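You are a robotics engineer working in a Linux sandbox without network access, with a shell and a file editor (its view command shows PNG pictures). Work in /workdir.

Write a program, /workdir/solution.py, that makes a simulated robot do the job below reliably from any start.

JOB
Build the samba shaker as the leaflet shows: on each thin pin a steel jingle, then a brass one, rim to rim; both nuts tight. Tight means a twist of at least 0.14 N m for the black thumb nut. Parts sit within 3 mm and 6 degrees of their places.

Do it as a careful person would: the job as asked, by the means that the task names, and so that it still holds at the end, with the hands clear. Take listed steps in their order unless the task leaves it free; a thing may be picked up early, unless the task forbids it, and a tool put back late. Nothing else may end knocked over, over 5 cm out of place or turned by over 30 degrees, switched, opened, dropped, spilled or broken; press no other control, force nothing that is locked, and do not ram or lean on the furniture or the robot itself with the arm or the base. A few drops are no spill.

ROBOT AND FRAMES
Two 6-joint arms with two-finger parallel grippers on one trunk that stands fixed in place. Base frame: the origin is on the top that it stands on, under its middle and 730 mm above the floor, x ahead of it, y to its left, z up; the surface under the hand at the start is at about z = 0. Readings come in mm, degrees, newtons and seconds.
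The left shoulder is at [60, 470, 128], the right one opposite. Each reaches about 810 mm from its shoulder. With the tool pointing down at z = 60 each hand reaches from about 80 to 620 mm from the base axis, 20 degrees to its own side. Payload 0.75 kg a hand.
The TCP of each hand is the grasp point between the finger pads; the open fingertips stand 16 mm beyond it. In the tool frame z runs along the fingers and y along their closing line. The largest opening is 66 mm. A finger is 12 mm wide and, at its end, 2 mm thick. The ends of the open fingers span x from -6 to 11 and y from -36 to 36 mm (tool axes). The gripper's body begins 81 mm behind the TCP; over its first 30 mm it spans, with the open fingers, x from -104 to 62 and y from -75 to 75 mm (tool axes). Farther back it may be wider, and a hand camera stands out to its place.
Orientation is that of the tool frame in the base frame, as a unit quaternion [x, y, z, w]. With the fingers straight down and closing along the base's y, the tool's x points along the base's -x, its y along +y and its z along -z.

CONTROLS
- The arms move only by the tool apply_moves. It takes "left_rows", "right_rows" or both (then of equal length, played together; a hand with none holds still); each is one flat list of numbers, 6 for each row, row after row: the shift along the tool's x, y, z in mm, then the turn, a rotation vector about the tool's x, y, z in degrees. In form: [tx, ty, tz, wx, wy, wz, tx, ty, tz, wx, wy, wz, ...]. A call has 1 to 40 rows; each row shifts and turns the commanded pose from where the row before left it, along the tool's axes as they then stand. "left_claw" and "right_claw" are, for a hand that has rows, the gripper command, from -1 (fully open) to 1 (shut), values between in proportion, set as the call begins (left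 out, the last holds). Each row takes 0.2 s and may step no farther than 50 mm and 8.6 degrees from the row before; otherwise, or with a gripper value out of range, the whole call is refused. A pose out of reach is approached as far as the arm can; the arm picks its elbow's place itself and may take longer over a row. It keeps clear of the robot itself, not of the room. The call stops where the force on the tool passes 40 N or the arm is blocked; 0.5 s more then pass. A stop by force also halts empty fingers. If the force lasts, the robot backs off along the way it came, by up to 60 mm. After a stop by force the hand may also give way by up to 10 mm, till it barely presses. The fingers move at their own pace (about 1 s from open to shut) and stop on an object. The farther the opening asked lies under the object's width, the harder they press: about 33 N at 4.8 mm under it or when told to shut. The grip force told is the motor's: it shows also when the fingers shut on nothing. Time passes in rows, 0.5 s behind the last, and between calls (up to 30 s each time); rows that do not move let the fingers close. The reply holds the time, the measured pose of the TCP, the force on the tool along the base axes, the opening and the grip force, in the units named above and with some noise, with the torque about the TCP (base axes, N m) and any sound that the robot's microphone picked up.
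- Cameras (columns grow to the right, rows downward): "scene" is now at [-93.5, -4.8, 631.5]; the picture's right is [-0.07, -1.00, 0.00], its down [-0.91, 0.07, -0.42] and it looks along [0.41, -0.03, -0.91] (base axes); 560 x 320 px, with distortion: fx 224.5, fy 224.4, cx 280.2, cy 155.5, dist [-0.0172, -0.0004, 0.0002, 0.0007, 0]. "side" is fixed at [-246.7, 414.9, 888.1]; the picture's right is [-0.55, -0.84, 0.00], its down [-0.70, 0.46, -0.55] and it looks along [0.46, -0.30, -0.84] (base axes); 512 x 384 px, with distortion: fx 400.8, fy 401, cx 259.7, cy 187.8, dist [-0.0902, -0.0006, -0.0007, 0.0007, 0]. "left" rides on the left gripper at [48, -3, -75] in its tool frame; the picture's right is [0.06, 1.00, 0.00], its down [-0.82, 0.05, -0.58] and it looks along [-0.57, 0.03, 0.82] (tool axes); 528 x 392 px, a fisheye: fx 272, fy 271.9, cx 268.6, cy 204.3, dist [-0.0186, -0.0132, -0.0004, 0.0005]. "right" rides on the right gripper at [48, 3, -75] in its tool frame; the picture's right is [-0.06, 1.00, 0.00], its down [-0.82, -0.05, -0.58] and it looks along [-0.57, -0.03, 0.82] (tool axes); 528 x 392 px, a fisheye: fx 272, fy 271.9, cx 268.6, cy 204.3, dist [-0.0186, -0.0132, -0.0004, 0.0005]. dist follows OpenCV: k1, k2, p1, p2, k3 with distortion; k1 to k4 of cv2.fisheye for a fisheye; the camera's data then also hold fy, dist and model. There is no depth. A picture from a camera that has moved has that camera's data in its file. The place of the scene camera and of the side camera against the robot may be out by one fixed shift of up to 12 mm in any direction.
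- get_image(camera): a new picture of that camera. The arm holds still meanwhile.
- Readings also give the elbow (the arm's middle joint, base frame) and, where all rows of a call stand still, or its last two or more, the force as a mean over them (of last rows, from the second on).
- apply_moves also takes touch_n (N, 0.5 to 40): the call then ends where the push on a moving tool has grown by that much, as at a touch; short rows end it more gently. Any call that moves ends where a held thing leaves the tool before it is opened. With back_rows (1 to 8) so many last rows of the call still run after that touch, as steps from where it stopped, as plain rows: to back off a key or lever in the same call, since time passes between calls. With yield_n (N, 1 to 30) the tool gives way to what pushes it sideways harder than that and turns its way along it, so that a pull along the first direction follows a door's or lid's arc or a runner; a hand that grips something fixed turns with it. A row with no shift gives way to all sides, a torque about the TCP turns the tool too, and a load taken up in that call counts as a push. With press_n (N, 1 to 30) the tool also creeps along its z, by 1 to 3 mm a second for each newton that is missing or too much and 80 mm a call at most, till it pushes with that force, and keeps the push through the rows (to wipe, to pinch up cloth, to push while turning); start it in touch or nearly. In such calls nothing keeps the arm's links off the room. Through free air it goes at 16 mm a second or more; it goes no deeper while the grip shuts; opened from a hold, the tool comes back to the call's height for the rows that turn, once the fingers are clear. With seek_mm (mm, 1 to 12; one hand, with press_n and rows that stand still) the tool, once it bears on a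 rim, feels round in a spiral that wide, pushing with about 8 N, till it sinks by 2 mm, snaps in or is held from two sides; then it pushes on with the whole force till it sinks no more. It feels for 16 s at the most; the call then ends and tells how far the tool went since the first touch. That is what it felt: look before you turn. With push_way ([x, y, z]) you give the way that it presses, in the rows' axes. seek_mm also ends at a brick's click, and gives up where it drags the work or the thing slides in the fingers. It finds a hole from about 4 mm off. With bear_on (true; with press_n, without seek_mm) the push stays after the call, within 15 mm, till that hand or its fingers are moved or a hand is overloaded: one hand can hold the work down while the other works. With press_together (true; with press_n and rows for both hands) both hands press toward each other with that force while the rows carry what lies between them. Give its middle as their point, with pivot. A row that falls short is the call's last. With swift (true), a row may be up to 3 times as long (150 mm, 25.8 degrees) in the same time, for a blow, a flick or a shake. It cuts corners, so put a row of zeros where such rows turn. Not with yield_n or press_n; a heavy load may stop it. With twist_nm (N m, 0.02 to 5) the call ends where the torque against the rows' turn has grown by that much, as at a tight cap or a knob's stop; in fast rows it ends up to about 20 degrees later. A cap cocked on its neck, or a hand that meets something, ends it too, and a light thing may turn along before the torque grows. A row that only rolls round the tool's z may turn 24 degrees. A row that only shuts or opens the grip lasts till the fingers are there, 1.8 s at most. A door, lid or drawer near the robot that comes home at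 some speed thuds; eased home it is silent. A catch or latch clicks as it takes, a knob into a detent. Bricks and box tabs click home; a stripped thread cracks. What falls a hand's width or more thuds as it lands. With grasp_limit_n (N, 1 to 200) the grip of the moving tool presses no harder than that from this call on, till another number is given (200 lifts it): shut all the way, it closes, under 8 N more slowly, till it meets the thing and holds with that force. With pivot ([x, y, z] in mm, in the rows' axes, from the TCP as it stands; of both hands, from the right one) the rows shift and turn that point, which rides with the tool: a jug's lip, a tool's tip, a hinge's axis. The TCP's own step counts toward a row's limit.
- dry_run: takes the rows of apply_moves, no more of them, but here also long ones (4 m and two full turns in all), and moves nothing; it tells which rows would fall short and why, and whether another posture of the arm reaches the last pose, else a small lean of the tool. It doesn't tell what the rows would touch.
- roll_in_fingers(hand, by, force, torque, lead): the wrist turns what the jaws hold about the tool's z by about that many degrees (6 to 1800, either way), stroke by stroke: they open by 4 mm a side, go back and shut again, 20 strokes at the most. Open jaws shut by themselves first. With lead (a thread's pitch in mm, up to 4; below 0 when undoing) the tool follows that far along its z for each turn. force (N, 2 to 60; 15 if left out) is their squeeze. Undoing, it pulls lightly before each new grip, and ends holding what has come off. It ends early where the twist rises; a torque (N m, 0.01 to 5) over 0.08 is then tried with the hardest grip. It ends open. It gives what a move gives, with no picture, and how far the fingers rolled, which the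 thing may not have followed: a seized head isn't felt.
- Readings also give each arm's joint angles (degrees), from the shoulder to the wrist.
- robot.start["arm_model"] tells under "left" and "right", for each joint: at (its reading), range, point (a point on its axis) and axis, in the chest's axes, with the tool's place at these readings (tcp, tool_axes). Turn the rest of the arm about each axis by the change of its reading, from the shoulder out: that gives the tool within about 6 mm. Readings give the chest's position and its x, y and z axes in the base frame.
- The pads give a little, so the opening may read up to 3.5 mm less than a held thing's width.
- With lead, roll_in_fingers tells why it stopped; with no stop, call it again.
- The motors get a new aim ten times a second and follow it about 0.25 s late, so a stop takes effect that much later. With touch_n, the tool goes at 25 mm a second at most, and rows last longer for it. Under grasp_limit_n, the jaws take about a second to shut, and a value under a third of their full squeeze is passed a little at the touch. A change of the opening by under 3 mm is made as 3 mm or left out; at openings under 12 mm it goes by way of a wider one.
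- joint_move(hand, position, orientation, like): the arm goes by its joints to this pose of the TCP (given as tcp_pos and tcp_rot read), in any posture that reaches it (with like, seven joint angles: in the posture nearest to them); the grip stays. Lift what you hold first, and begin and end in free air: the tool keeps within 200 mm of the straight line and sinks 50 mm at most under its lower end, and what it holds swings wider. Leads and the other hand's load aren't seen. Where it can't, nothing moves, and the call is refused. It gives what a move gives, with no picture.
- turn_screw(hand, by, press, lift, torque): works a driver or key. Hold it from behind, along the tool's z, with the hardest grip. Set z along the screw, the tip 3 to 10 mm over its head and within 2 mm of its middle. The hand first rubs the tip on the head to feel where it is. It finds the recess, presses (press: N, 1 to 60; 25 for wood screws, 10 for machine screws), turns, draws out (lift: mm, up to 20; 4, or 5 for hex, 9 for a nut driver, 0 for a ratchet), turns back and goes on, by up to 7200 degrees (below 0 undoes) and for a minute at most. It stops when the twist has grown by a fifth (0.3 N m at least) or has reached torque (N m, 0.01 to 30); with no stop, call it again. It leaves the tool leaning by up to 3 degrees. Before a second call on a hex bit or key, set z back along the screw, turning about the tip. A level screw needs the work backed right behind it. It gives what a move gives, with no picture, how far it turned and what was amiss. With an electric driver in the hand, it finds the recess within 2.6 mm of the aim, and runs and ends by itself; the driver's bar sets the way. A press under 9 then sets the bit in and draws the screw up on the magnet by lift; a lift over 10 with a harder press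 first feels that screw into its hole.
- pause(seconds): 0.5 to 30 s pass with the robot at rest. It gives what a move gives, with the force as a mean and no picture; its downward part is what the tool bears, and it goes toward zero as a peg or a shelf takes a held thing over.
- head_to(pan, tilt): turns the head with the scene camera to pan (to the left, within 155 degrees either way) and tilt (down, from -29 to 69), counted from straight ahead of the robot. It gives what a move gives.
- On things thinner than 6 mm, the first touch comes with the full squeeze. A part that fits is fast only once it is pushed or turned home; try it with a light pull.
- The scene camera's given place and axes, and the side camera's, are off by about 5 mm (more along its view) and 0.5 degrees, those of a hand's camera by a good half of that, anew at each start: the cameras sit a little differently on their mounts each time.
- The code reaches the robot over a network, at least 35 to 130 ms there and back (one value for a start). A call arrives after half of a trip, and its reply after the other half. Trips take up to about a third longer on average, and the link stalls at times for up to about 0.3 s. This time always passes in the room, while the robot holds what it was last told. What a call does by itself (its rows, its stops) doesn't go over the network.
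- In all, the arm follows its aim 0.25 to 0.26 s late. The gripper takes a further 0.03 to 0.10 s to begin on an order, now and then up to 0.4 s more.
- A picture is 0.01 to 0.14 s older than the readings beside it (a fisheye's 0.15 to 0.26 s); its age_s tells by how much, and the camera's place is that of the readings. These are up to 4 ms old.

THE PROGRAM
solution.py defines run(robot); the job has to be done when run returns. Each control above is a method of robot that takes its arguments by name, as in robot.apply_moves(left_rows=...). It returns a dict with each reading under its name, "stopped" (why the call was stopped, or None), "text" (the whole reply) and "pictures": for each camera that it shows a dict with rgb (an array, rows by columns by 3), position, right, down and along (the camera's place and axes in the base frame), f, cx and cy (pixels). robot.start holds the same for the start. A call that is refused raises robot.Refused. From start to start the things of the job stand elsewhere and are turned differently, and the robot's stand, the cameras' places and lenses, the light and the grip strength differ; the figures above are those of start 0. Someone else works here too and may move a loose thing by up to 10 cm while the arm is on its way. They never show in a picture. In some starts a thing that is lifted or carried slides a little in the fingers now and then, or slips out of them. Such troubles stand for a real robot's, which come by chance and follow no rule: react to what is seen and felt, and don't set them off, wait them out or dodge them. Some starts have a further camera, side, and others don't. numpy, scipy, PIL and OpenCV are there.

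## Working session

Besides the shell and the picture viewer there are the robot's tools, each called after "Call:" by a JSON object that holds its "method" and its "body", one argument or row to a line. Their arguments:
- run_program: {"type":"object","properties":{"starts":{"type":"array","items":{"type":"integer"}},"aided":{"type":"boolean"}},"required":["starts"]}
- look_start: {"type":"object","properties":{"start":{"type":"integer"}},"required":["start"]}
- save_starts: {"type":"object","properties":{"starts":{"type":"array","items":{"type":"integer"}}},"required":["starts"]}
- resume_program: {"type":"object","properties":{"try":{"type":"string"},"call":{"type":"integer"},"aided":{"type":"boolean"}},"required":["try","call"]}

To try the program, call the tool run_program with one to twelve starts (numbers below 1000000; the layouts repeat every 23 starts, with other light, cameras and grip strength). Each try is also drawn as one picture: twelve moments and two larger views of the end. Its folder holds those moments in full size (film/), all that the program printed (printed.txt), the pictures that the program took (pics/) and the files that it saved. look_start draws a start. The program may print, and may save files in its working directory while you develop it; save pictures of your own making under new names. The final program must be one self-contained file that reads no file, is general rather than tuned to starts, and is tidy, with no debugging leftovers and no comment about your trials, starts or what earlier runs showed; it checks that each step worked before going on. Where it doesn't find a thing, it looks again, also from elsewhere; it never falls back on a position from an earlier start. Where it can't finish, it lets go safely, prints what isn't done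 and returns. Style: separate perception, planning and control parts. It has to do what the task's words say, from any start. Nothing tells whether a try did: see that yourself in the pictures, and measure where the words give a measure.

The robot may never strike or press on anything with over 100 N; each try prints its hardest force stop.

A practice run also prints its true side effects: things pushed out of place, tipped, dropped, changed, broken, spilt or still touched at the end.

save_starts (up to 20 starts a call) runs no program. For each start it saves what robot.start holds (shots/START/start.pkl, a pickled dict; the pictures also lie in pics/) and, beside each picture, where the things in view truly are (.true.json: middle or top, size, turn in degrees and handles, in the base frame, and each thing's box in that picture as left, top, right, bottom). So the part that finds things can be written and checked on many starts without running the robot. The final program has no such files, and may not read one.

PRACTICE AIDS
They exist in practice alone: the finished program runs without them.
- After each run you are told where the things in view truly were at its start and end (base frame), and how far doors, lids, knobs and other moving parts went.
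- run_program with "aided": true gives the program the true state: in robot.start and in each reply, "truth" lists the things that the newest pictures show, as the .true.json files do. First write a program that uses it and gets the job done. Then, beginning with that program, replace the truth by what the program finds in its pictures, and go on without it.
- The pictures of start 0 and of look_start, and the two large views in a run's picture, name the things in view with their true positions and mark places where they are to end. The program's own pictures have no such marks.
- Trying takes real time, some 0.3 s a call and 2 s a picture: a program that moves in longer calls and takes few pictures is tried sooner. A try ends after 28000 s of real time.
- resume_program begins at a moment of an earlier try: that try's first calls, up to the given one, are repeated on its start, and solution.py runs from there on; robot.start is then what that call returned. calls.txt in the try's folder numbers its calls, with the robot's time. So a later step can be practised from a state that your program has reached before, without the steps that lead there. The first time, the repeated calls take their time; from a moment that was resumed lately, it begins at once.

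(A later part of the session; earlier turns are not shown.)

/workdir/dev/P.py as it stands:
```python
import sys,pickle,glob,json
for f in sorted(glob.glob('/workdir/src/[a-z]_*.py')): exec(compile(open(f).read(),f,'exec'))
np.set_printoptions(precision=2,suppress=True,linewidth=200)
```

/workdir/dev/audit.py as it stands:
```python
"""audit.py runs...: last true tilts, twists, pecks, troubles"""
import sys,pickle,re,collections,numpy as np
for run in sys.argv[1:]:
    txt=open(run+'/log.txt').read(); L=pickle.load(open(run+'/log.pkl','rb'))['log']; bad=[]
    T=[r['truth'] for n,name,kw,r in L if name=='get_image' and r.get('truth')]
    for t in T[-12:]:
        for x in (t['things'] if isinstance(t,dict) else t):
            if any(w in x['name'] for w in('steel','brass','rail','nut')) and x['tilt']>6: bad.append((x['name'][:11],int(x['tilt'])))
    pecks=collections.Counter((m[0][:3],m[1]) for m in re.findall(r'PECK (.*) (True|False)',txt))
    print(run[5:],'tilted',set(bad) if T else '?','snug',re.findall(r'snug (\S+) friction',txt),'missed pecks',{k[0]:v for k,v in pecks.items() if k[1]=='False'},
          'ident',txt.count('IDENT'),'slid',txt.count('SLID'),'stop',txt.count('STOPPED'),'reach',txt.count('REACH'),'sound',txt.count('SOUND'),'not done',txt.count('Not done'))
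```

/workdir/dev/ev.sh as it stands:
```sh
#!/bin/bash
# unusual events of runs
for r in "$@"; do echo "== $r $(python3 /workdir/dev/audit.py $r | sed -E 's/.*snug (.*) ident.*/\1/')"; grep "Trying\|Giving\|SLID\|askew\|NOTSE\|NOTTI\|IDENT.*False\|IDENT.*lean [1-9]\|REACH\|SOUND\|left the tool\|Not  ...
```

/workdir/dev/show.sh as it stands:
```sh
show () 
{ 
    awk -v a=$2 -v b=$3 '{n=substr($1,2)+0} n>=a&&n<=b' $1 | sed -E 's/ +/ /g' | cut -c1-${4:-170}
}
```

Call:
{"method": "run_program", "body": {
  "starts": [129,130,132,136,138,139,140,142,143,145,148,150]
}}

```text
start 129: the program ran to its end; ended at 1098 s after 746 calls; force stops 0; side effects: none; picture: runs/031_start129/film.png
truly, at the start (base frame, mm): green shaker frame middle [203.0, 36.0, 32.0], turned -94.0 degrees; steel jingle middle [289.0, 356.0, 28.0], turned -87.0 degrees; steel jingle middle [367.0, 360.0, 28.0], turned -87.0 degrees; steel jingle middle [293.0, 278.0, 28.0], turned -87.0 degrees; steel jingle middle [371.0, 282.0, 28.0], turned -87.0 degrees; brass jingle middle [198.0, -245.0, 23.0], turned -90.0 degrees; brass jingle middle [276.0, -245.0, 23.0], turned -90.0 degrees; brass jingle middle [197.0, -323.0, 23.0], turned -90.0 degrees; brass jingle middle [275.0, -323.0, 23.0], turned -90.0 degrees; red spacer middle [132.0, 183.0, 15.0], turned 171.0 degrees; red spacer middle [128.0, 99.0, 15.0], turned -165.0 degrees; red spacer middle [136.0, -313.0, 15.0], turned 71.0 degrees; yellow top rail middle [295.0, 46.0, 5.0], turned -99.0 degrees; black thumb nut middle [275.0, -398.0, 10.0], turned 22.0 degrees; black thumb nut middle [140.0, -54.0, 10.0], turned 78.0 degrees; shaker leaflet middle [539.0, 80.0, 133.0], turned -96.0 degrees
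truly, at the end (base frame, mm): green shaker frame middle [196.0, 35.0, 32.0], turned -96.0 degrees; steel jingle middle [186.0, -59.0, 16.0], turned -154.0 degrees; steel jingle middle [198.0, 75.0, 16.0], turned -156.0 degrees; steel jingle middle [191.0, -5.0, 16.0], turned -140.0 degrees; steel jingle middle [204.0, 130.0, 16.0], turned -156.0 degrees; brass jingle middle [191.0, -4.0, 23.0], turned -81.0 degrees; brass jingle middle [205.0, 131.0, 23.0], turned -51.0 degrees; brass jingle middle [187.0, -58.0, 23.0], turned -64.0 degrees; brass jingle middle [200.0, 76.0, 23.0], turned -51.0 degrees; red spacer middle [208.0, 170.0, 27.0], turned -178.0 degrees; red spacer middle [183.0, -100.0, 27.0], turned -177.0 degrees; red spacer middle [196.0, 35.0, 27.0], turned 84.0 degrees; yellow top rail middle [196.0, 35.0, 46.0], turned -96.0 degrees; black thumb nut middle [183.0, -99.0, 61.0], turned 52.0 degrees; black thumb nut middle [209.0, 170.0, 61.0], turned 16.0 degrees; jingle peg board middle [327.0, 320.0, 16.0], turned -87.0 degrees
[746] END robot t 1098 real 1834 cpu 72

start 130: the program ran to its end; ended at 1157 s after 750 calls; force stops 0; side effects: none; picture: runs/031_start130/film.png
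truly, at the start (base frame, mm): green shaker frame middle [252.0, -141.0, 32.0], turned -89.0 degrees; steel jingle middle [336.0, 175.0, 28.0], turned -71.0 degrees; steel jingle middle [409.0, 201.0, 28.0], turned -71.0 degrees; steel jingle middle [362.0, 101.0, 28.0], turned -71.0 degrees; steel jingle middle [435.0, 127.0, 28.0], turned -71.0 degrees; brass jingle middle [361.0, -413.0, 23.0], turned -105.0 degrees; brass jingle middle [436.0, -433.0, 23.0], turned -105.0 degrees; brass jingle middle [341.0, -488.0, 23.0], turned -105.0 degrees; brass jingle middle [416.0, -509.0, 23.0], turned -105.0 degrees; red spacer middle [76.0, 57.0, 15.0], turned -23.0 degrees; red spacer middle [230.0, 186.0, 15.0], turned -127.0 degrees; red spacer middle [71.0, -141.0, 15.0], turned 167.0 degrees; yellow top rail middle [412.0, -124.0, 5.0], turned -90.0 degrees; black thumb nut middle [204.0, -230.0, 10.0], turned 103.0 degrees; black thumb nut middle [168.0, -168.0, 10.0], turned 34.0 degrees; jingle peg board middle [388.0, -461.0, 16.0], turned -105.0 degrees
truly, at the end (base frame, mm): green shaker frame middle [247.0, -142.0, 32.0], turned -91.0 degrees; steel jingle middle [245.0, -181.0, 16.0], turned -97.0 degrees; steel jingle middle [247.0, -101.0, 16.0], turned -107.0 degrees; steel jingle middle [244.0, -237.0, 16.0], turned -31.0 degrees; steel jingle middle [248.0, -47.0, 16.0], turned -122.0 degrees; brass jingle middle [246.0, -182.0, 23.0], turned -75.0 degrees; brass jingle middle [249.0, -47.0, 23.0], turned -62.0 degrees; brass jingle middle [245.0, -237.0, 23.0], turned -61.0 degrees; brass jingle middle [247.0, -101.0, 23.0], turned -62.0 degrees; red spacer middle [244.0, -278.0, 27.0], turned -24.0 degrees; red spacer middle [250.0,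 -8.0, 27.0], turned -144.0 degrees; red spacer middle [247.0, -143.0, 27.0], turned 147.0 degrees; yellow top rail middle [247.0, -141.0, 46.0], turned -91.0 degrees; black thumb nut middle [250.0, -7.0, 61.0], turned 148.0 degrees; black thumb nut middle [243.0, -277.0, 61.0], turned -9.0 degrees; jingle peg board middle [386.0, -462.0, 16.0], turned -105.0 degrees
[750] END robot t 1157 real 1821 cpu 95

start 132: the program ran to its end; ended at 1079 s after 706 calls; force stops 0; side effects: none; picture: runs/031_start132/film.png
truly, at the start (base frame, mm): green shaker frame middle [166.0, 25.0, 32.0], turned -90.0 degrees; steel jingle middle [329.0, 316.0, 28.0], turned -101.0 degrees; steel jingle middle [406.0, 301.0, 28.0], turned -101.0 degrees; steel jingle middle [314.0, 239.0, 28.0], turned -101.0 degrees; steel jingle middle [391.0, 224.0, 28.0], turned -101.0 degrees; brass jingle middle [188.0, -279.0, 23.0], turned -106.0 degrees; brass jingle middle [263.0, -300.0, 23.0], turned -106.0 degrees; brass jingle middle [166.0, -354.0, 23.0], turned -106.0 degrees; brass jingle middle [242.0, -375.0, 23.0], turned -106.0 degrees; red spacer middle [56.0, 130.0, 15.0], turned -4.0 degrees; red spacer middle [70.0, 35.0, 15.0], turned 71.0 degrees; red spacer middle [-51.0, -172.0, 15.0], turned 136.0 degrees; yellow top rail middle [231.0, 9.0, 5.0], turned -93.0 degrees; black thumb nut middle [112.0, -54.0, 10.0], turned 156.0 degrees; black thumb nut middle [-6.0, -115.0, 10.0], turned -31.0 degrees; shaker leaflet middle [488.0, -95.0, 133.0], turned -82.0 degrees
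truly, at the end (base frame, mm): green shaker frame middle [163.0, 21.0, 32.0], turned -90.0 degrees; steel jingle middle [163.0, -73.0, 16.0], turned -165.0 degrees; steel jingle middle [163.0, 61.0, 16.0], turned -164.0 degrees; steel jingle middle [163.0, -19.0, 16.0], turned -150.0 degrees; steel jingle middle [163.0, 116.0, 16.0], turned -155.0 degrees; brass jingle middle [164.0, 61.0, 23.0], turned -73.0 degrees; brass jingle middle [163.0, 117.0, 23.0], turned -60.0 degrees; brass jingle middle [164.0, -73.0, 23.0], turned -59.0 degrees; brass jingle middle [164.0, -19.0, 23.0], turned -45.0 degrees; red spacer middle [163.0, 22.0, 27.0], turned 10.0 degrees; red spacer middle [162.0, 156.0, 27.0], turned 101.0 degrees; red spacer middle [165.0, -114.0, 27.0], turned 90.0 degrees; yellow top rail middle [164.0, 22.0, 46.0], turned -90.0 degrees; black thumb nut middle [162.0, 156.0, 61.0], turned 81.0 degrees; black thumb nut middle [165.0, -114.0, 61.0], turned -8.0 degrees; tube rattle middle [535.0, 600.0, 70.0], turned -90.0 degrees
[706] END robot t 1079 real 1799 cpu 76

start 136: the program ran to its end; ended at 1204 s after 790 calls; force stops 0; side effects: none; picture: runs/031_start136/film.png
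truly, at the start (base frame, mm): green shaker frame middle [299.0, -59.0, 32.0], turned -92.0 degrees; steel jingle middle [386.0, 254.0, 28.0], turned -90.0 degrees; steel jingle middle [464.0, 254.0, 28.0], turned -90.0 degrees; steel jingle middle [386.0, 176.0, 28.0], turned -90.0 degrees; steel jingle middle [464.0, 176.0, 28.0], turned -90.0 degrees; brass jingle middle [383.0, -322.0, 23.0], turned -81.0 degrees; brass jingle middle [460.0, -309.0, 23.0], turned -81.0 degrees; brass jingle middle [395.0, -399.0, 23.0], turned -81.0 degrees; brass jingle middle [472.0, -386.0, 23.0], turned -81.0 degrees; red spacer middle [547.0, 311.0, 15.0], turned 38.0 degrees; red spacer middle [233.0, 105.0, 15.0], turned -169.0 degrees; red spacer middle [154.0, -339.0, 15.0], turned 69.0 degrees; yellow top rail middle [459.0, -41.0, 5.0], turned -75.0 degrees; black thumb nut middle [196.0, -15.0, 10.0], turned -165.0 degrees; black thumb nut middle [14.0, -287.0, 10.0], turned 137.0 degrees; jingle peg board middle [427.0, -354.0, 16.0], turned -81.0 degrees
truly, at the end (base frame, mm): green shaker frame middle [301.0, -62.0, 32.0], turned -93.0 degrees; steel jingle middle [297.0, -155.0, 16.0], turned -132.0 degrees; steel jingle middle [303.0, -22.0, 16.0], turned -153.0 degrees; steel jingle middle [299.0, -102.0, 16.0], turned -138.0 degrees; steel jingle middle [306.0, 34.0, 16.0], turned -153.0 degrees; brass jingle middle [297.0, -157.0, 23.0], turned -62.0 degrees; brass jingle middle [306.0, 33.0, 23.0], turned -64.0 degrees; brass jingle middle [299.0, -102.0, 23.0], turned -48.0 degrees; brass jingle middle [304.0, -21.0, 23.0], turned -47.0 degrees; red spacer middle [309.0, 73.0, 27.0], turned -4.0 degrees; red spacer middle [294.0, -196.0, 27.0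], turned -172.0 degrees; red spacer middle [301.0, -61.0, 27.0], turned 124.0 degrees; yellow top rail middle [301.0, -61.0, 46.0], turned -93.0 degrees; black thumb nut middle [308.0, 73.0, 61.0], turned -179.0 degrees; black thumb nut middle [294.0, -196.0, 61.0], turned 51.0 degrees; jingle peg board middle [425.0, -356.0, 16.0], turned -81.0 degrees
[353] ! Trying again: the spacer is not where it was
[790] END robot t 1203 real 1951 cpu 114

start 138: the program ran to its end; ended at 1154 s after 745 calls; force stops 0; side effects: none; picture: runs/031_start138/film.png
truly, at the start (base frame, mm): green shaker frame middle [161.0, 28.0, 32.0], turned -89.0 degrees; steel jingle middle [250.0, 341.0, 28.0], turned -82.0 degrees; steel jingle middle [328.0, 352.0, 28.0], turned -82.0 degrees; steel jingle middle [262.0, 264.0, 28.0], turned -82.0 degrees; steel jingle middle [339.0, 275.0, 28.0], turned -82.0 degrees; brass jingle middle [232.0, -213.0, 23.0], turned -89.0 degrees; brass jingle middle [310.0, -211.0, 23.0], turned -89.0 degrees; brass jingle middle [234.0, -291.0, 23.0], turned -89.0 degrees; brass jingle middle [312.0, -289.0, 23.0], turned -89.0 degrees; red spacer middle [97.0, 279.0, 15.0], turned -53.0 degrees; red spacer middle [340.0, 80.0, 15.0], turned 118.0 degrees; red spacer middle [294.0, -365.0, 15.0], turned 46.0 degrees; yellow top rail middle [286.0, 45.0, 5.0], turned -86.0 degrees; black thumb nut middle [163.0, -361.0, 10.0], turned -109.0 degrees; black thumb nut middle [70.0, 40.0, 10.0], turned -79.0 degrees; shaker leaflet middle [495.0, -55.0, 133.0], turned -92.0 degrees
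truly, at the end (base frame, mm): green shaker frame middle [154.0, 30.0, 32.0], turned -90.0 degrees; steel jingle middle [153.0, -66.0, 16.0], turned -135.0 degrees; steel jingle middle [153.0, -9.0, 16.0], turned -146.0 degrees; steel jingle middle [154.0, 69.0, 16.0], turned -120.0 degrees; steel jingle middle [154.0, 124.0, 16.0], turned -136.0 degrees; brass jingle middle [153.0, -11.0, 23.0], turned -86.0 degrees; brass jingle middle [155.0, 124.0, 23.0], turned -47.0 degrees; brass jingle middle [154.0, -66.0, 23.0], turned -45.0 degrees; brass jingle middle [155.0, 68.0, 23.0], turned -31.0 degrees; red spacer middle [154.0, 29.0, 27.0], turned -55.0 degrees; red spacer middle [155.0, 164.0, 27.0], turned 108.0 degrees; red spacer middle [153.0, -106.0, 27.0], turned 142.0 degrees; yellow top rail middle [154.0, 29.0, 46.0], turned -91.0 degrees; black thumb nut middle [153.0, -105.0, 61.0], turned -86.0 degrees; black thumb nut middle [155.0, 165.0, 61.0], turned 35.0 degrees; tube rattle middle [535.0, 600.0, 70.0], turned -90.0 degrees
[357] ! Trying again: the spacer is not where it was
[745] END robot t 1154 real 1843 cpu 91

start 139: the program ran to its end; ended at 1073 s after 740 calls; force stops 0; side effects: none; picture: runs/031_start139/film.png
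truly, at the start (base frame, mm): green shaker frame middle [309.0, -30.0, 32.0], turned -90.0 degrees; steel jingle middle [413.0, 197.0, 28.0], turned -84.0 degrees; steel jingle middle [491.0, 205.0, 28.0], turned -84.0 degrees; steel jingle middle [421.0, 120.0, 28.0], turned -84.0 degrees; steel jingle middle [499.0, 128.0, 28.0], turned -84.0 degrees; brass jingle middle [375.0, -342.0, 23.0], turned -91.0 degrees; brass jingle middle [453.0, -343.0, 23.0], turned -91.0 degrees; brass jingle middle [374.0, -420.0, 23.0], turned -91.0 degrees; brass jingle middle [452.0, -421.0, 23.0], turned -91.0 degrees; red spacer middle [124.0, 122.0, 15.0], turned 178.0 degrees; red spacer middle [224.0, -107.0, 15.0], turned -128.0 degrees; red spacer middle [222.0, -505.0, 15.0], turned -86.0 degrees; yellow top rail middle [444.0, -102.0, 5.0], turned -67.0 degrees; black thumb nut middle [358.0, -558.0, 10.0], turned -104.0 degrees; black thumb nut middle [297.0, -354.0, 10.0], turned -16.0 degrees; jingle peg board middle [414.0, -382.0, 16.0], turned -91.0 degrees
truly, at the end (base frame, mm): green shaker frame middle [302.0, -34.0, 32.0], turned -90.0 degrees; steel jingle middle [301.0, -128.0, 16.0], turned -135.0 degrees; steel jingle middle [302.0, 7.0, 16.0], turned -151.0 degrees; steel jingle middle [303.0, -75.0, 16.0], turned -135.0 degrees; steel jingle middle [302.0, 62.0, 16.0], turned -135.0 degrees; brass jingle middle [302.0, -74.0, 23.0], turned -83.0 degrees; brass jingle middle [303.0, 6.0, 23.0], turned -61.0 degrees; brass jingle middle [302.0, -128.0, 23.0], turned -61.0 degrees; brass jingle middle [302.0, 62.0, 23.0], turned -14.0 degrees; red spacer middle [303.0, 102.0, 27.0], turned 177.0 degrees; red spacer middle [300.0, -169.0, 27.0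], turned -117.0 degrees; red spacer middle [302.0, -34.0, 27.0], turned -41.0 degrees; yellow top rail middle [301.0, -33.0, 46.0], turned -90.0 degrees; black thumb nut middle [303.0, 101.0, 61.0], turned -21.0 degrees; black thumb nut middle [301.0, -169.0, 61.0], turned -11.0 degrees; jingle peg board middle [411.0, -384.0, 16.0], turned -91.0 degrees
[315] ! Trying again: the spacer is not where it was
[740] END robot t 1073 real 1799 cpu 73

start 140: the program ran to its end; ended at 1095 s after 722 calls; force stops 0; side effects: none; picture: runs/031_start140/film.png
truly, at the start (base frame, mm): green shaker frame middle [215.0, -50.0, 32.0], turned -90.0 degrees; steel jingle middle [304.0, 275.0, 28.0], turned -99.0 degrees; steel jingle middle [381.0, 264.0, 28.0], turned -99.0 degrees; steel jingle middle [292.0, 198.0, 28.0], turned -99.0 degrees; steel jingle middle [370.0, 187.0, 28.0], turned -99.0 degrees; brass jingle middle [294.0, -301.0, 23.0], turned -83.0 degrees; brass jingle middle [371.0, -291.0, 23.0], turned -83.0 degrees; brass jingle middle [303.0, -379.0, 23.0], turned -83.0 degrees; brass jingle middle [381.0, -369.0, 23.0], turned -83.0 degrees; red spacer middle [108.0, 335.0, 15.0], turned 36.0 degrees; red spacer middle [109.0, -78.0, 15.0], turned 13.0 degrees; red spacer middle [168.0, -124.0, 15.0], turned -23.0 degrees; yellow top rail middle [352.0, -46.0, 5.0], turned -75.0 degrees; black thumb nut middle [222.0, -466.0, 10.0], turned -110.0 degrees; black thumb nut middle [120.0, -38.0, 10.0], turned -8.0 degrees; shaker leaflet middle [548.0, -67.0, 133.0], turned -94.0 degrees
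truly, at the end (base frame, mm): green shaker frame middle [213.0, -50.0, 32.0], turned -91.0 degrees; steel jingle middle [213.0, -146.0, 16.0], turned -128.0 degrees; steel jingle middle [213.0, -10.0, 16.0], turned -157.0 degrees; steel jingle middle [212.0, -91.0, 16.0], turned -136.0 degrees; steel jingle middle [213.0, 45.0, 16.0], turned -151.0 degrees; brass jingle middle [212.0, -89.0, 23.0], turned -31.0 degrees; brass jingle middle [214.0, 45.0, 23.0], turned -30.0 degrees; brass jingle middle [211.0, -144.0, 23.0], turned -61.0 degrees; brass jingle middle [213.0, -10.0, 23.0], turned -16.0 degrees; red spacer middle [215.0, 85.0, 27.0], turned -8.0 degrees; red spacer middle [213.0, -50.0, 27.0], turned 12.0 degrees; red spacer middle [212.0, -185.0, 27.0], turned 31.0 degrees; yellow top rail middle [213.0, -50.0, 46.0], turned -91.0 degrees; black thumb nut middle [211.0, -185.0, 61.0], turned -59.0 degrees; black thumb nut middle [214.0, 85.0, 61.0], turned -8.0 degrees; jingle peg board middle [334.0, -336.0, 16.0], turned -83.0 degrees
[333] ! Trying again: the spacer is not where it was
[391] ! Trying again: the spacer is not where it was
[722] END robot t 1095 real 1786 cpu 88

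start 142: the program ran to its end; ended at 1229 s after 777 calls; force stops 0; side effects: none; picture: runs/031_start142/film.png
truly, at the start (base frame, mm): green shaker frame middle [293.0, -42.0, 32.0], turned 93.0 degrees; steel jingle middle [401.0, 258.0, 28.0], turned -100.0 degrees; steel jingle middle [478.0, 245.0, 28.0], turned -100.0 degrees; steel jingle middle [388.0, 181.0, 28.0], turned -100.0 degrees; steel jingle middle [465.0, 168.0, 28.0], turned -100.0 degrees; brass jingle middle [424.0, -317.0, 23.0], turned -78.0 degrees; brass jingle middle [500.0, -301.0, 23.0], turned -78.0 degrees; brass jingle middle [440.0, -394.0, 23.0], turned -78.0 degrees; brass jingle middle [516.0, -377.0, 23.0], turned -78.0 degrees; red spacer middle [162.0, 197.0, 15.0], turned 122.0 degrees; red spacer middle [209.0, 94.0, 15.0], turned 107.0 degrees; red spacer middle [486.0, -182.0, 15.0], turned 71.0 degrees; yellow top rail middle [390.0, -43.0, 5.0], turned -79.0 degrees; black thumb nut middle [267.0, -365.0, 10.0], turned 34.0 degrees; black thumb nut middle [206.0, -481.0, 10.0], turned -88.0 degrees; jingle peg board middle [433.0, 213.0, 16.0], turned -100.0 degrees
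truly, at the end (base frame, mm): green shaker frame middle [290.0, -41.0, 32.0], turned 93.0 degrees; steel jingle middle [292.0, -82.0, 16.0], turned -161.0 degrees; steel jingle middle [289.0, -1.0, 16.0], turned -161.0 degrees; steel jingle middle [295.0, -136.0, 16.0], turned -104.0 degrees; steel jingle middle [286.0, 53.0, 16.0], turned -146.0 degrees; brass jingle middle [293.0, -80.0, 23.0], turned -58.0 degrees; brass jingle middle [286.0, 55.0, 23.0], turned -41.0 degrees; brass jingle middle [295.0, -135.0, 23.0], turned -47.0 degrees; brass jingle middle [288.0, -1.0, 23.0], turned -25.0 degrees; red spacer middle [290.0, -40.0, 27.0], turned 130.0 degrees; red spacer middle [284.0, 94.0, 27.0], turned 111.0 degrees; red spacer middle [297.0, -176.0, 27.0], turned 103.0 degrees; yellow top rail middle [291.0, -41.0, 46.0], turned -87.0 degrees; black thumb nut middle [298.0, -176.0, 61.0], turned 30.0 degrees; black thumb nut middle [283.0, 94.0, 61.0], turned 97.0 degrees; jingle peg board middle [468.0, -348.0, 16.0], turned -78.0 degrees
[624] ! Trying again: the thumb nut sits askew in the fingers
[777] END robot t 1229 real 1929 cpu 117

start 143: the program ran to its end; ended at 1223 s after 762 calls; force stops 0; side effects: none; picture: runs/031_start143/film.png
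truly, at the start (base frame, mm): green shaker frame middle [313.0, -126.0, 32.0], turned -90.0 degrees; steel jingle middle [402.0, 194.0, 28.0], turned -93.0 degrees; steel jingle middle [480.0, 189.0, 28.0], turned -93.0 degrees; steel jingle middle [397.0, 116.0, 28.0], turned -93.0 degrees; steel jingle middle [475.0, 112.0, 28.0], turned -93.0 degrees; brass jingle middle [408.0, -317.0, 23.0], turned -89.0 degrees; brass jingle middle [486.0, -316.0, 23.0], turned -89.0 degrees; brass jingle middle [409.0, -395.0, 23.0], turned -89.0 degrees; brass jingle middle [487.0, -394.0, 23.0], turned -89.0 degrees; red spacer middle [222.0, 10.0, 15.0], turned -148.0 degrees; red spacer middle [562.0, 192.0, 15.0], turned -153.0 degrees; red spacer middle [271.0, -403.0, 15.0], turned -105.0 degrees; yellow top rail middle [422.0, -104.0, 5.0], turned -81.0 degrees; black thumb nut middle [111.0, -282.0, 10.0], turned 56.0 degrees; black thumb nut middle [135.0, -334.0, 10.0], turned 107.0 degrees; jingle peg board middle [439.0, 153.0, 16.0], turned -93.0 degrees
truly, at the end (base frame, mm): green shaker frame middle [309.0, -124.0, 32.0], turned -91.0 degrees; steel jingle middle [307.0, -219.0, 16.0], turned -121.0 degrees; steel jingle middle [309.0, -84.0, 16.0], turned -151.0 degrees; steel jingle middle [310.0, -164.0, 16.0], turned -104.0 degrees; steel jingle middle [310.0, -29.0, 16.0], turned -149.0 degrees; brass jingle middle [309.0, -164.0, 23.0], turned -73.0 degrees; brass jingle middle [311.0, -29.0, 23.0], turned -89.0 degrees; brass jingle middle [308.0, -219.0, 23.0], turned -62.0 degrees; brass jingle middle [311.0, -85.0, 23.0], turned -43.0 degrees; red spacer middle [309.0, -259.0, 27.0], turned -150.0 degrees; red spacer middle [311.0, 11.0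, 27.0], turned 167.0 degrees; red spacer middle [310.0, -124.0, 27.0], turned -40.0 degrees; yellow top rail middle [310.0, -123.0, 46.0], turned -90.0 degrees; black thumb nut middle [311.0, 11.0, 61.0], turned 31.0 degrees; black thumb nut middle [308.0, -259.0, 61.0], turned 80.0 degrees; jingle peg board middle [447.0, -356.0, 16.0], turned -89.0 degrees
[762] END robot t 1222 real 1912 cpu 139

start 145: the program ran to its end; ended at 1128 s after 725 calls; force stops 0; side effects: none; picture: runs/031_start145/film.png
truly, at the start (base frame, mm): green shaker frame middle [252.0, -81.0, 32.0], turned -89.0 degrees; steel jingle middle [352.0, 225.0, 28.0], turned -105.0 degrees; steel jingle middle [428.0, 205.0, 28.0], turned -105.0 degrees; steel jingle middle [332.0, 150.0, 28.0], turned -105.0 degrees; steel jingle middle [408.0, 130.0, 28.0], turned -105.0 degrees; brass jingle middle [336.0, -326.0, 23.0], turned -90.0 degrees; brass jingle middle [414.0, -326.0, 23.0], turned -90.0 degrees; brass jingle middle [336.0, -404.0, 23.0], turned -90.0 degrees; brass jingle middle [414.0, -404.0, 23.0], turned -90.0 degrees; red spacer middle [139.0, 233.0, 15.0], turned -134.0 degrees; red spacer middle [118.0, -103.0, 15.0], turned -111.0 degrees; red spacer middle [269.0, -383.0, 15.0], turned 158.0 degrees; yellow top rail middle [357.0, -102.0, 5.0], turned 92.0 degrees; black thumb nut middle [200.0, -443.0, 10.0], turned -11.0 degrees; black thumb nut middle [52.0, -209.0, 10.0], turned -146.0 degrees; jingle peg board middle [380.0, 177.0, 16.0], turned -105.0 degrees
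truly, at the end (base frame, mm): green shaker frame middle [252.0, -79.0, 32.0], turned -89.0 degrees; steel jingle middle [254.0, -173.0, 16.0], turned -125.0 degrees; steel jingle middle [251.0, 16.0, 16.0], turned -164.0 degrees; steel jingle middle [253.0, -120.0, 16.0], turned -149.0 degrees; steel jingle middle [252.0, -39.0, 16.0], turned -148.0 degrees; brass jingle middle [252.0, -118.0, 23.0], turned -72.0 degrees; brass jingle middle [249.0, 17.0, 23.0], turned -58.0 degrees; brass jingle middle [253.0, -173.0, 23.0], turned -59.0 degrees; brass jingle middle [250.0, -38.0, 23.0], turned -57.0 degrees; red spacer middle [249.0, 56.0, 27.0], turned -137.0 degrees; red spacer middle [254.0, -214.0, 27.0], turned -125.0 degrees; red spacer middle [252.0, -79.0, 27.0], turned -160.0 degrees; yellow top rail middle [252.0, -78.0, 46.0], turned 91.0 degrees; black thumb nut middle [255.0, -214.0, 61.0], turned 14.0 degrees; black thumb nut middle [249.0, 56.0, 61.0], turned 177.0 degrees; jingle peg board middle [373.0, -366.0, 16.0], turned -90.0 degrees
[725] END robot t 1128 real 1865 cpu 107

start 148: the program ran to its end; ended at 1375 s after 853 calls; force stops 0; side effects: none; picture: runs/031_start148/film.png
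truly, at the start (base frame, mm): green shaker frame middle [222.0, 99.0, 32.0], turned 95.0 degrees; steel jingle middle [325.0, 270.0, 28.0], turned -89.0 degrees; steel jingle middle [403.0, 271.0, 28.0], turned -89.0 degrees; steel jingle middle [326.0, 192.0, 28.0], turned -89.0 degrees; steel jingle middle [404.0, 193.0, 28.0], turned -89.0 degrees; brass jingle middle [441.0, -272.0, 23.0], turned -84.0 degrees; brass jingle middle [519.0, -263.0, 23.0], turned -84.0 degrees; brass jingle middle [449.0, -349.0, 23.0], turned -84.0 degrees; brass jingle middle [527.0, -341.0, 23.0], turned -84.0 degrees; red spacer middle [357.0, 67.0, 15.0], turned -90.0 degrees; red spacer middle [105.0, -105.0, 15.0], turned 106.0 degrees; red spacer middle [297.0, -351.0, 15.0], turned -100.0 degrees; yellow top rail middle [339.0, -129.0, 5.0], turned -92.0 degrees; black thumb nut middle [240.0, -468.0, 10.0], turned 99.0 degrees; black thumb nut middle [434.0, -440.0, 10.0], turned -98.0 degrees; jingle peg board middle [364.0, 231.0, 16.0], turned -89.0 degrees
truly, at the end (base frame, mm): green shaker frame middle [217.0, 102.0, 32.0], turned 95.0 degrees; steel jingle middle [226.0, 7.0, 16.0], turned -130.0 degrees; steel jingle middle [214.0, 143.0, 16.0], turned -145.0 degrees; steel jingle middle [220.0, 61.0, 16.0], turned -130.0 degrees; steel jingle middle [209.0, 196.0, 16.0], turned -131.0 degrees; brass jingle middle [221.0, 63.0, 23.0], turned -40.0 degrees; brass jingle middle [213.0, 143.0, 23.0], turned -41.0 degrees; brass jingle middle [225.0, 6.0, 23.0], turned -41.0 degrees; brass jingle middle [210.0, 196.0, 23.0], turned -11.0 degrees; red spacer middle [217.0, 102.0, 27.0], turned -95.0 degrees; red spacer middle [205.0, 236.0, 27.0], turned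 129.0 degrees; red spacer middle [228.0, -33.0, 27.0], turned -63.0 degrees; yellow top rail middle [218.0, 103.0, 46.0], turned -85.0 degrees; black thumb nut middle [228.0, -33.0, 61.0], turned 98.0 degrees; black thumb nut middle [206.0, 236.0, 61.0], turned 129.0 degrees
[662] ! Trying again: the thumb nut is not where it was
[693] ! Trying again: the thumb nut sits askew in the fingers
[853] END robot t 1375 real 1951 cpu 115

start 150: the program ran to its end; ended at 1034 s after 708 calls; force stops 0; side effects: none; picture: runs/031_start150/film.png
truly, at the start (base frame, mm): green shaker frame middle [315.0, 0.0, 32.0], turned -90.0 degrees; steel jingle middle [417.0, 320.0, 28.0], turned -84.0 degrees; steel jingle middle [495.0, 328.0, 28.0], turned -84.0 degrees; steel jingle middle [425.0, 243.0, 28.0], turned -84.0 degrees; steel jingle middle [503.0, 251.0, 28.0], turned -84.0 degrees; brass jingle middle [411.0, -249.0, 23.0], turned -81.0 degrees; brass jingle middle [488.0, -237.0, 23.0], turned -81.0 degrees; brass jingle middle [423.0, -326.0, 23.0], turned -81.0 degrees; brass jingle middle [500.0, -314.0, 23.0], turned -81.0 degrees; red spacer middle [173.0, 52.0, 15.0], turned -87.0 degrees; red spacer middle [268.0, 16.0, 15.0], turned 25.0 degrees; red spacer middle [201.0, -338.0, 15.0], turned -140.0 degrees; yellow top rail middle [409.0, 0.0, 5.0], turned -86.0 degrees; black thumb nut middle [392.0, -455.0, 10.0], turned -126.0 degrees; black thumb nut middle [591.0, -216.0, 10.0], turned 91.0 degrees; jingle peg board middle [460.0, 286.0, 16.0], turned -84.0 degrees
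truly, at the end (base frame, mm): green shaker frame middle [306.0, -6.0, 32.0], turned -91.0 degrees; steel jingle middle [304.0, -100.0, 16.0], turned -142.0 degrees; steel jingle middle [307.0, 34.0, 16.0], turned -160.0 degrees; steel jingle middle [306.0, -46.0, 16.0], turned -135.0 degrees; steel jingle middle [307.0, 89.0, 16.0], turned -151.0 degrees; brass jingle middle [305.0, -45.0, 23.0], turned -75.0 degrees; brass jingle middle [308.0, 90.0, 23.0], turned -16.0 degrees; brass jingle middle [304.0, -101.0, 23.0], turned -64.0 degrees; brass jingle middle [306.0, 35.0, 23.0], turned -16.0 degrees; red spacer middle [304.0, -141.0, 27.0], turned -84.0 degrees; red spacer middle [308.0, 130.0, 27.0], turned -39.0 degrees; red spacer middle [305.0, -5.0, 27.0], turned -114.0 degrees; yellow top rail middle [307.0, -6.0, 46.0], turned -91.0 degrees; black thumb nut middle [303.0, -141.0, 61.0], turned -134.0 degrees; black thumb nut middle [308.0, 129.0, 61.0], turned 105.0 degrees
[708] END robot t 1034 real 1761 cpu 66
```

```bash
cd /workdir; dev/ev.sh runs/031_* 2>&1 | cut -c1-200; for k in thumb steel brass spacer; do python3 dev/pecks.py $k runs/031_* 2>&1 | tail -30; done
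```

```text
== runs/031_start129 ['0.26', '0.28'] missed pecks {'ste': 2}
[67] SLID 0.42 0.71
== runs/031_start130 ['0.24', '0.28'] missed pecks {}
== runs/031_start132 ['0.27', '0.30'] missed pecks {'thu': 2}
== runs/031_start136 ['0.26', '0.25'] missed pecks {'thu': 2}
[91] SLID 0.58 0.88
[353] ! Trying again: the spacer is not where it was
== runs/031_start138 ['0.26', '0.27'] missed pecks {'thu': 4}
[53] SLID 0.23 0.70
[357] ! Trying again: the spacer is not where it was
== runs/031_start139 ['0.26', '0.27'] missed pecks {'spa': 1, 'thu': 3}
[84] SLID 0.54 0.79
[315] ! Trying again: the spacer is not where it was
== runs/031_start140 ['0.25', '0.25'] missed pecks {'thu': 1}
[333] ! Trying again: the spacer is not where it was
[391] ! Trying again: the spacer is not where it was
== runs/031_start142 ['0.26', '0.28'] missed pecks {}
[624] askew 0.20 0.31
[624] ! Trying again: the thumb nut sits askew in the fingers
== runs/031_start143 ['0.27', '0.27'] missed pecks {}
== runs/031_start145 ['0.28', '0.26'] missed pecks {}
== runs/031_start148 ['0.27', '0.27'] missed pecks {'thu': 1}
[61] SLID 0.31 0.64
[662] ! Trying again: the thumb nut is not where it was
[693] askew 0.00 0.00
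[693] ! Trying again: the thumb nut sits askew in the fingers
== runs/031_start150 ['0.30', '0.34'] missed pecks {}
[186] SLID 0.51 0.71
[263] SLID 0.66 0.89
031_start132 tilt 6 (1.2 0.1) (0.0 -0.0) +(-2.7 0.3)
031_start136 tilt 0 (-0.2 -0.2) (1.9 -1.0) +(-0.9 -1.1)
031_start138 tilt 1 (0.8 0.3) +(-0.4 -0.0)
031_start138 tilt 24 (0.2 -0.1) (1.1 -0.3) (2.0 -0.4) +(0.1 -0.3)
031_start139 tilt 1 (0.2 -0.1) (-1.6 -0.1) (-0.9 -0.5) +(-0.4 -0.4)
031_start140 tilt 1 (-1.3 -0.2) +(-1.3 -0.6)
031_start148 tilt 0 (0.8 0.4) +(-1.7 -0.0)
37 first-peck success 0.7083333333333334
031_start129 tilt 10 (1.9 -0.0) (0.4 -0.2) +(0.1 -0.7)
50 first-peck success 0.9791666666666666
48 first-peck success 1.0
031_start139 tilt 0 (-1.1 1.0) +(-1.4 0.2)
37 first-peck success 0.9722222222222222
```

```bash
cd /workdir; . dev/show.sh; echo 142; show runs/031_start142/log.txt 608 668 210 | cut -c1-210; echo 148; show runs/031_start148/log.txt 655 740 210 | cut -c1-210
```

```text
142
[608] opening 48 -> 47.5
[612] look right z 101 fra 0.99 [ 1.6 0.3 -0.2] | rai 0.72 [-1.3 -0.2 0.5]
[612] inspect 1.00 [-0.4 0.6 -0.4]
[612] PLAN t=915 thumb nut at +135 mm along the frame cost 8.5 right tilt 25 from [ 201.4 -480.9 0. ] head 210 330 to [279.9 90.1 57.4] 
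[616] look right z 103 
[616] measure thu 1.00 [ 0.7 1.1 -0. ]
[619] look right z 44 
[619] measure thu 0.95 [-0. -0.2 0. ]
[620] settle True 0 [-0.6 -0.7 0.4] rot [ 0.1 0.2 -0.1]
[621] opening 0 -> 20.9
[624] askew 0.20 0.31
[624] ! Trying again: the thumb nut sits askew in the fingers
[626] overview missing []
[629] look right z 107 hold 1.00/1.00 [ 6.7 -0.1 23.3] tilt [-24.8 -0.1] fra 0.92 [ 0.4 -0.5 0. ] | rai 0.69 [-0.4 -0.8 -0.6] | spa 1.00 [-0. 7.7 0.4]
[640] dip [0.5 2.8 0.1] rot [-0.5 -1.3 2.6] F [-2.7 -8.6 18.1]
[641] opening 30 -> 29.9
[644] overview missing ['thumb nut']
[645] opening 66 -> 65.9
[648] look right z 105 peg 0.94 | fra 0.97 [ 0. 0.2 -0. ] | rai 0.81 [-0.3 -0.7 0.1] | spa 0.93 [1.2 0.2 0.5]
[651] look right z 106 fra 0.96 [-0.7 0.4 0.3] | rai 0.66 [-0.4 -0. -0.1] | spa 0.75 [0.5 0.1 0.5]
[654] look right z 107 fra 0.94 [0.3 0.9 0.4] | rai 0.85 [-0.5 -0.9 0. ] | spa 0.93 [0.9 0.6 0.1]
[657] look right z 106 fra 0.81 [ 0.8 -0. 0.1] | rai 0.69 [-1.1 -0.8 -0. ]
[657] IDENT thumb nut True [ 145.6 -171.7 9.5] lean 0 | 1.00@1 0.86@171 0.63@54 | 
[657] PLAN t=1000 thumb nut at +135 mm along the frame cost 3.6 right tilt 13 from [ 145.6 -171.7 0. ] head 120 330 to [281.3 90.9 57.4] 
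[660] look right z 103 fra 0.95 [-0.1 0.1 0.1] | rai 0.75 [-0.3 -0.3 -0.3] | spa 1.00 [0.7 0.1 0.2]
[660] measure thu 1.00 [-0.3 -0.5 0.2]
[663] look right z 42 fra 0.83 [ 0.1 -0.1 0.4] | rai!!! 0.55 [-0.7 0.1 -0.1] | spa!!! 0.31 [-0.4 0.2 0.1] | spa 0.93 [0.3 0. 0.4]
[663] measure thu 0.97 [ 0. -0. 0.3]
[664] settle True 0 [ 0.4 -0.3 0.3] rot [-0.3 -0.1 0. ]
[665] opening 0 -> 20.9
[668] look right z 111 hold 1.00/0.95 [ 3.2 -0.1 24.6] tilt [-12.6 -0.2] fra 0.94 [-0.2 0.3 0.2] | rai 0.82 [-0.5 -0.2 -0.4] | spa 1.00 [0.4 0.2 0.1]
148
[655] look right z 108 peg 0.81 | fra 0.70 [ 0.5 0.5 -0.3] | rai 0.96 [-0.4 -0.3 0.3]
[655] IDENT thumb nut True [145.7 -23.6 9.5] lean 0 | 1.00@4 0.88@173 0.86@42 | 
[655] PLAN t=982 thumb nut at +135 mm along the frame cost 2.1 left tilt 0 from [145.7 -23.6 0. ] head 30 210 to [208.9 238.6 57.4] 
[659] look left z 103 fra 0.95 [ 0.2 -0. 0.1] | rai 0.68 [-0.6 0.3 0.4]
[659] measure thu 1.00 [-0.4 1. 0.1]
[662] look left z 42 fra 1.00 [0.2 0. 0.1] | rai!!! 0.17 [-22.2 -1.8 0.6]
[662] measure thu!!! 0.00 [0. 0. 0.]
[662] ! Trying again: the thumb nut is not where it was
[663] opening 47.5 -> 47.5
[666] overview missing ['thumb nut']
[667] overview missing ['thumb nut']
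[668] opening 66 -> 65.9
[671] look right z 102 peg 0.92 | fra 0.95 [-0.2 -0.4 -0.2] | rai 0.84 [-0.2 -0.3 0.2] | spa 1.00 [0.7 0.3 0.4]
[674] look right z 103 peg 0.80 | fra 1.00 [-0.4 0.1 0.1] | rai 0.65 [-0.3 -0.1 0.1]
[677] look right z 105 fra 0.78 [-0.3 0.7 0.1] | rai 0.87 [-0.5 -0.5 -0.3] | spa 1.00 [0.6 0.5 0.5]
[680] look right z 106 fra 0.97 [1.4 0.2 0.2] | rai!!! 0.60 [-1.3 -2. 1. ]
[680] IDENT thumb nut True [ 75.3 -34. 9.5] lean 0 | 1.00@1 0.89@160 0.88@54 | 
[680] PLAN t=1038 thumb nut at +135 mm along the frame cost 18.4 left tilt 25 from [ 75.3 -34. 0. ] head 225 210 to [209.7 238.4 57.4] 
[684] look left z 101 
[684] measure thu 1.00 [0.3 0. 0.5]
[687] look left z 40 
[687] measure thu 0.62 [-1.4 0.7 0.3]
[689] settle True 1 [ 0.1 -0.4 0.3] rot [-0.7 -0.3 0.2]
[690] opening 0 -> 20.6
[693] askew 0.00 0.00
[693] ! Trying again: the thumb nut sits askew in the fingers
[695] overview missing []
[698] look left z 113 hold 1.00/0.95 [ 7. 0. 24.2] tilt [-24.1 0.5] peg 0.95 
[713] dip [ 2. -1.6 -0.4] rot [-2.8 1.7 1.6] F [-7.2 0.7 14.9]
[714] opening 30 -> 30.4
[717] overview missing ['thumb nut']
[718] opening 66 -> 65.9
[721] look left z 108 peg 0.95 | rai 0.62 [-0.5 0.2 0.8]
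[724] look left z 107 fra!!! 0.51 [-10.7 -0.1 1.2]
[727] look left z 105 peg 0.95 
[730] look left z 106 peg 1.00 
[730] IDENT thumb nut True [371.8 423.7 9.5] lean 0 | 0.99@2 0.89@174 0.66@54 | 
[730] PLAN t=1125 thumb nut at +135 mm along the frame cost 1.7 left tilt 0 from [371.8 423.7 0. ] head 180 210 to [209.5 238.3 57.4] 
[733] look left z 103 peg 0.96 
[733] measure thu 1.00 [-0.4 -0.4 0.2]
[736] look left z 45 peg 0.93 
[736] measure thu 1.00 [ 0.3 -0.4 0.4]
[738] settle True 1 [-0.5 0.2 0.6] rot [0.1 0. 0.1]
[739] opening 0 -> 20.4
```

```bash
cd /workdir; . dev/show.sh; for a in "136 353" "138 357" "139 315" "140 333" "140 391"; do set -- $a; echo "== $1"; show runs/031_start$1/log.txt $(($2-8)) $(($2+24)) 170 | grep -v "look\|opening\|inspect" | cut -c1-170; done
```

```text
== 136
[347] PLAN t=499 spacer at +0 mm along the frame cost 2.0 right tilt 0 from [ 150. -339.5 0. ] head 60 345 to [294. -62. 12.] 
[350] measure spa 0.88 [-0.1 -0.6 -0.3]
[353] measure spa!!! 0.00 [0. 0. 0.]
[353] ! Trying again: the spacer is not where it was
[357] overview missing ['spacer']
[358] overview missing ['spacer']
[371] IDENT spacer True [ 179.8 -394.5 15. ] lean 0 | 1.00@1 1.00@179 0.54@29 | 
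[371] PLAN t=541 spacer at +0 mm along the frame cost 3.6 right tilt 0 from [ 179.8 -394.5 0. ] head 270 345 to [293.6 -62.5 12. ] 
[374] measure spa 1.00 [ 0.2 -0.2 -0.2]
[377] measure spa 0.90 [-0. 0.1 -0.4]
== 138
[350] PLAN t=468 spacer at -135 mm along the frame cost 1.9 right tilt 0 from [ 296.2 -362.7 0. ] head 30 345 to [ 161. -106.3 12. ] 
[354] measure spa 0.97 [-7. -0.6 -0.3]
[357] measure spa!!! 0.00 [0. 0. 0.]
[357] ! Trying again: the spacer is not where it was
[361] overview missing ['spacer']
[362] overview missing ['spacer']
[375] IDENT spacer True [ 227. -410.5 15. ] lean 0 | 0.97@0 0.97@180 0.42@146 | 
[375] PLAN t=512 spacer at -135 mm along the frame cost 2.8 right tilt 0 from [ 227. -410.5 0. ] head 120 345 to [ 160.9 -106.8 12. ] 
[378] measure spa 1.00 [ 0.1 0.2 -0.2]
[381] measure spa 1.00 [-0.2 0.1 -0.5]
== 139
[309] PLAN t=397 spacer at +0 mm along the frame cost 2.2 right tilt 0 from [ 225.1 -501.1 0. ] head 345 345 to [308.9 -30.8 12. ] 
[312] measure spa 0.94 [-2.3 -1.5 -0.4]
[315] measure spa!!! 0.00 [0. 0. 0.]
[315] ! Trying again: the spacer is not where it was
[319] overview missing ['spacer']
[320] overview missing ['spacer']
[333] IDENT spacer True [ 216.7 -419.9 15. ] lean 0 | 0.97@1 0.96@179 0.40@90 | 
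[333] PLAN t=434 spacer at +0 mm along the frame cost 2.9 right tilt 0 from [ 216.7 -419.9 0. ] head 30 345 to [309.4 -30.4 12. ] 
[336] measure spa 0.97 [ 0.5 0.2 -0.2]
[339] measure spa 0.92 [-0. 0. -0.3]
== 140
[326] PECK spacer True gap 1.1
[330] PLAN t=430 spacer at -135 mm along the frame cost 3.3 right tilt 0 from [ 169.1 -119.9 0. ] head 135 345 to [ 212.7 -181.6 12. ] 
[333] measure spa 0.83 [-9.8 1. 2.1]
[333] ! Trying again: the spacer is not where it was
[336] overview missing ['spacer']
[337] overview missing ['spacer']
[350] IDENT spacer True [ 165.3 -122.2 15. ] lean 0 | 0.97@0 0.97@180 0.30@148 | 
[350] PLAN t=469 spacer at -135 mm along the frame cost 3.6 right tilt 0 from [ 165.3 -122.2 0. ] head 60 345 to [ 213.3 -181.3 12. ] 
[353] measure spa 1.00 [ 0.6 0.1 -0.1]
[356] measure spa 0.96 [ 0. 0.1 -0.3]
[357] settle True 0 [-0.2 -0.3 -0.5] rot [-0.4 -0. 0.2]
== 140
[384] PLAN t=507 spacer at +135 mm along the frame cost 1.8 left tilt 0 from [105.8 337.3 0. ] head 285 195 to [211.2 88.1 12. ] 
[388] measure spa 0.87 [ 0.3 -5.3 0.3]
[391] measure spa!!! 0.00 [0. 0. 0.]
[391] ! Trying again: the spacer is not where it was
[395] overview missing ['spacer']
[396] overview missing ['spacer']
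[409] IDENT spacer True [139.5 278.7 15. ] lean 0 | 0.94@180 0.94@0 0.30@90 | 
[409] PLAN t=559 spacer at +135 mm along the frame cost 3.0 left tilt 0 from [139.5 278.7 0. ] head 0 195 to [211.7 87.5 12. ] 
[412] measure spa 0.94 [ 0.8 -0.1 -0.1]
[415] measure spa 0.91 [ 0.2 -0. -0.2]
```

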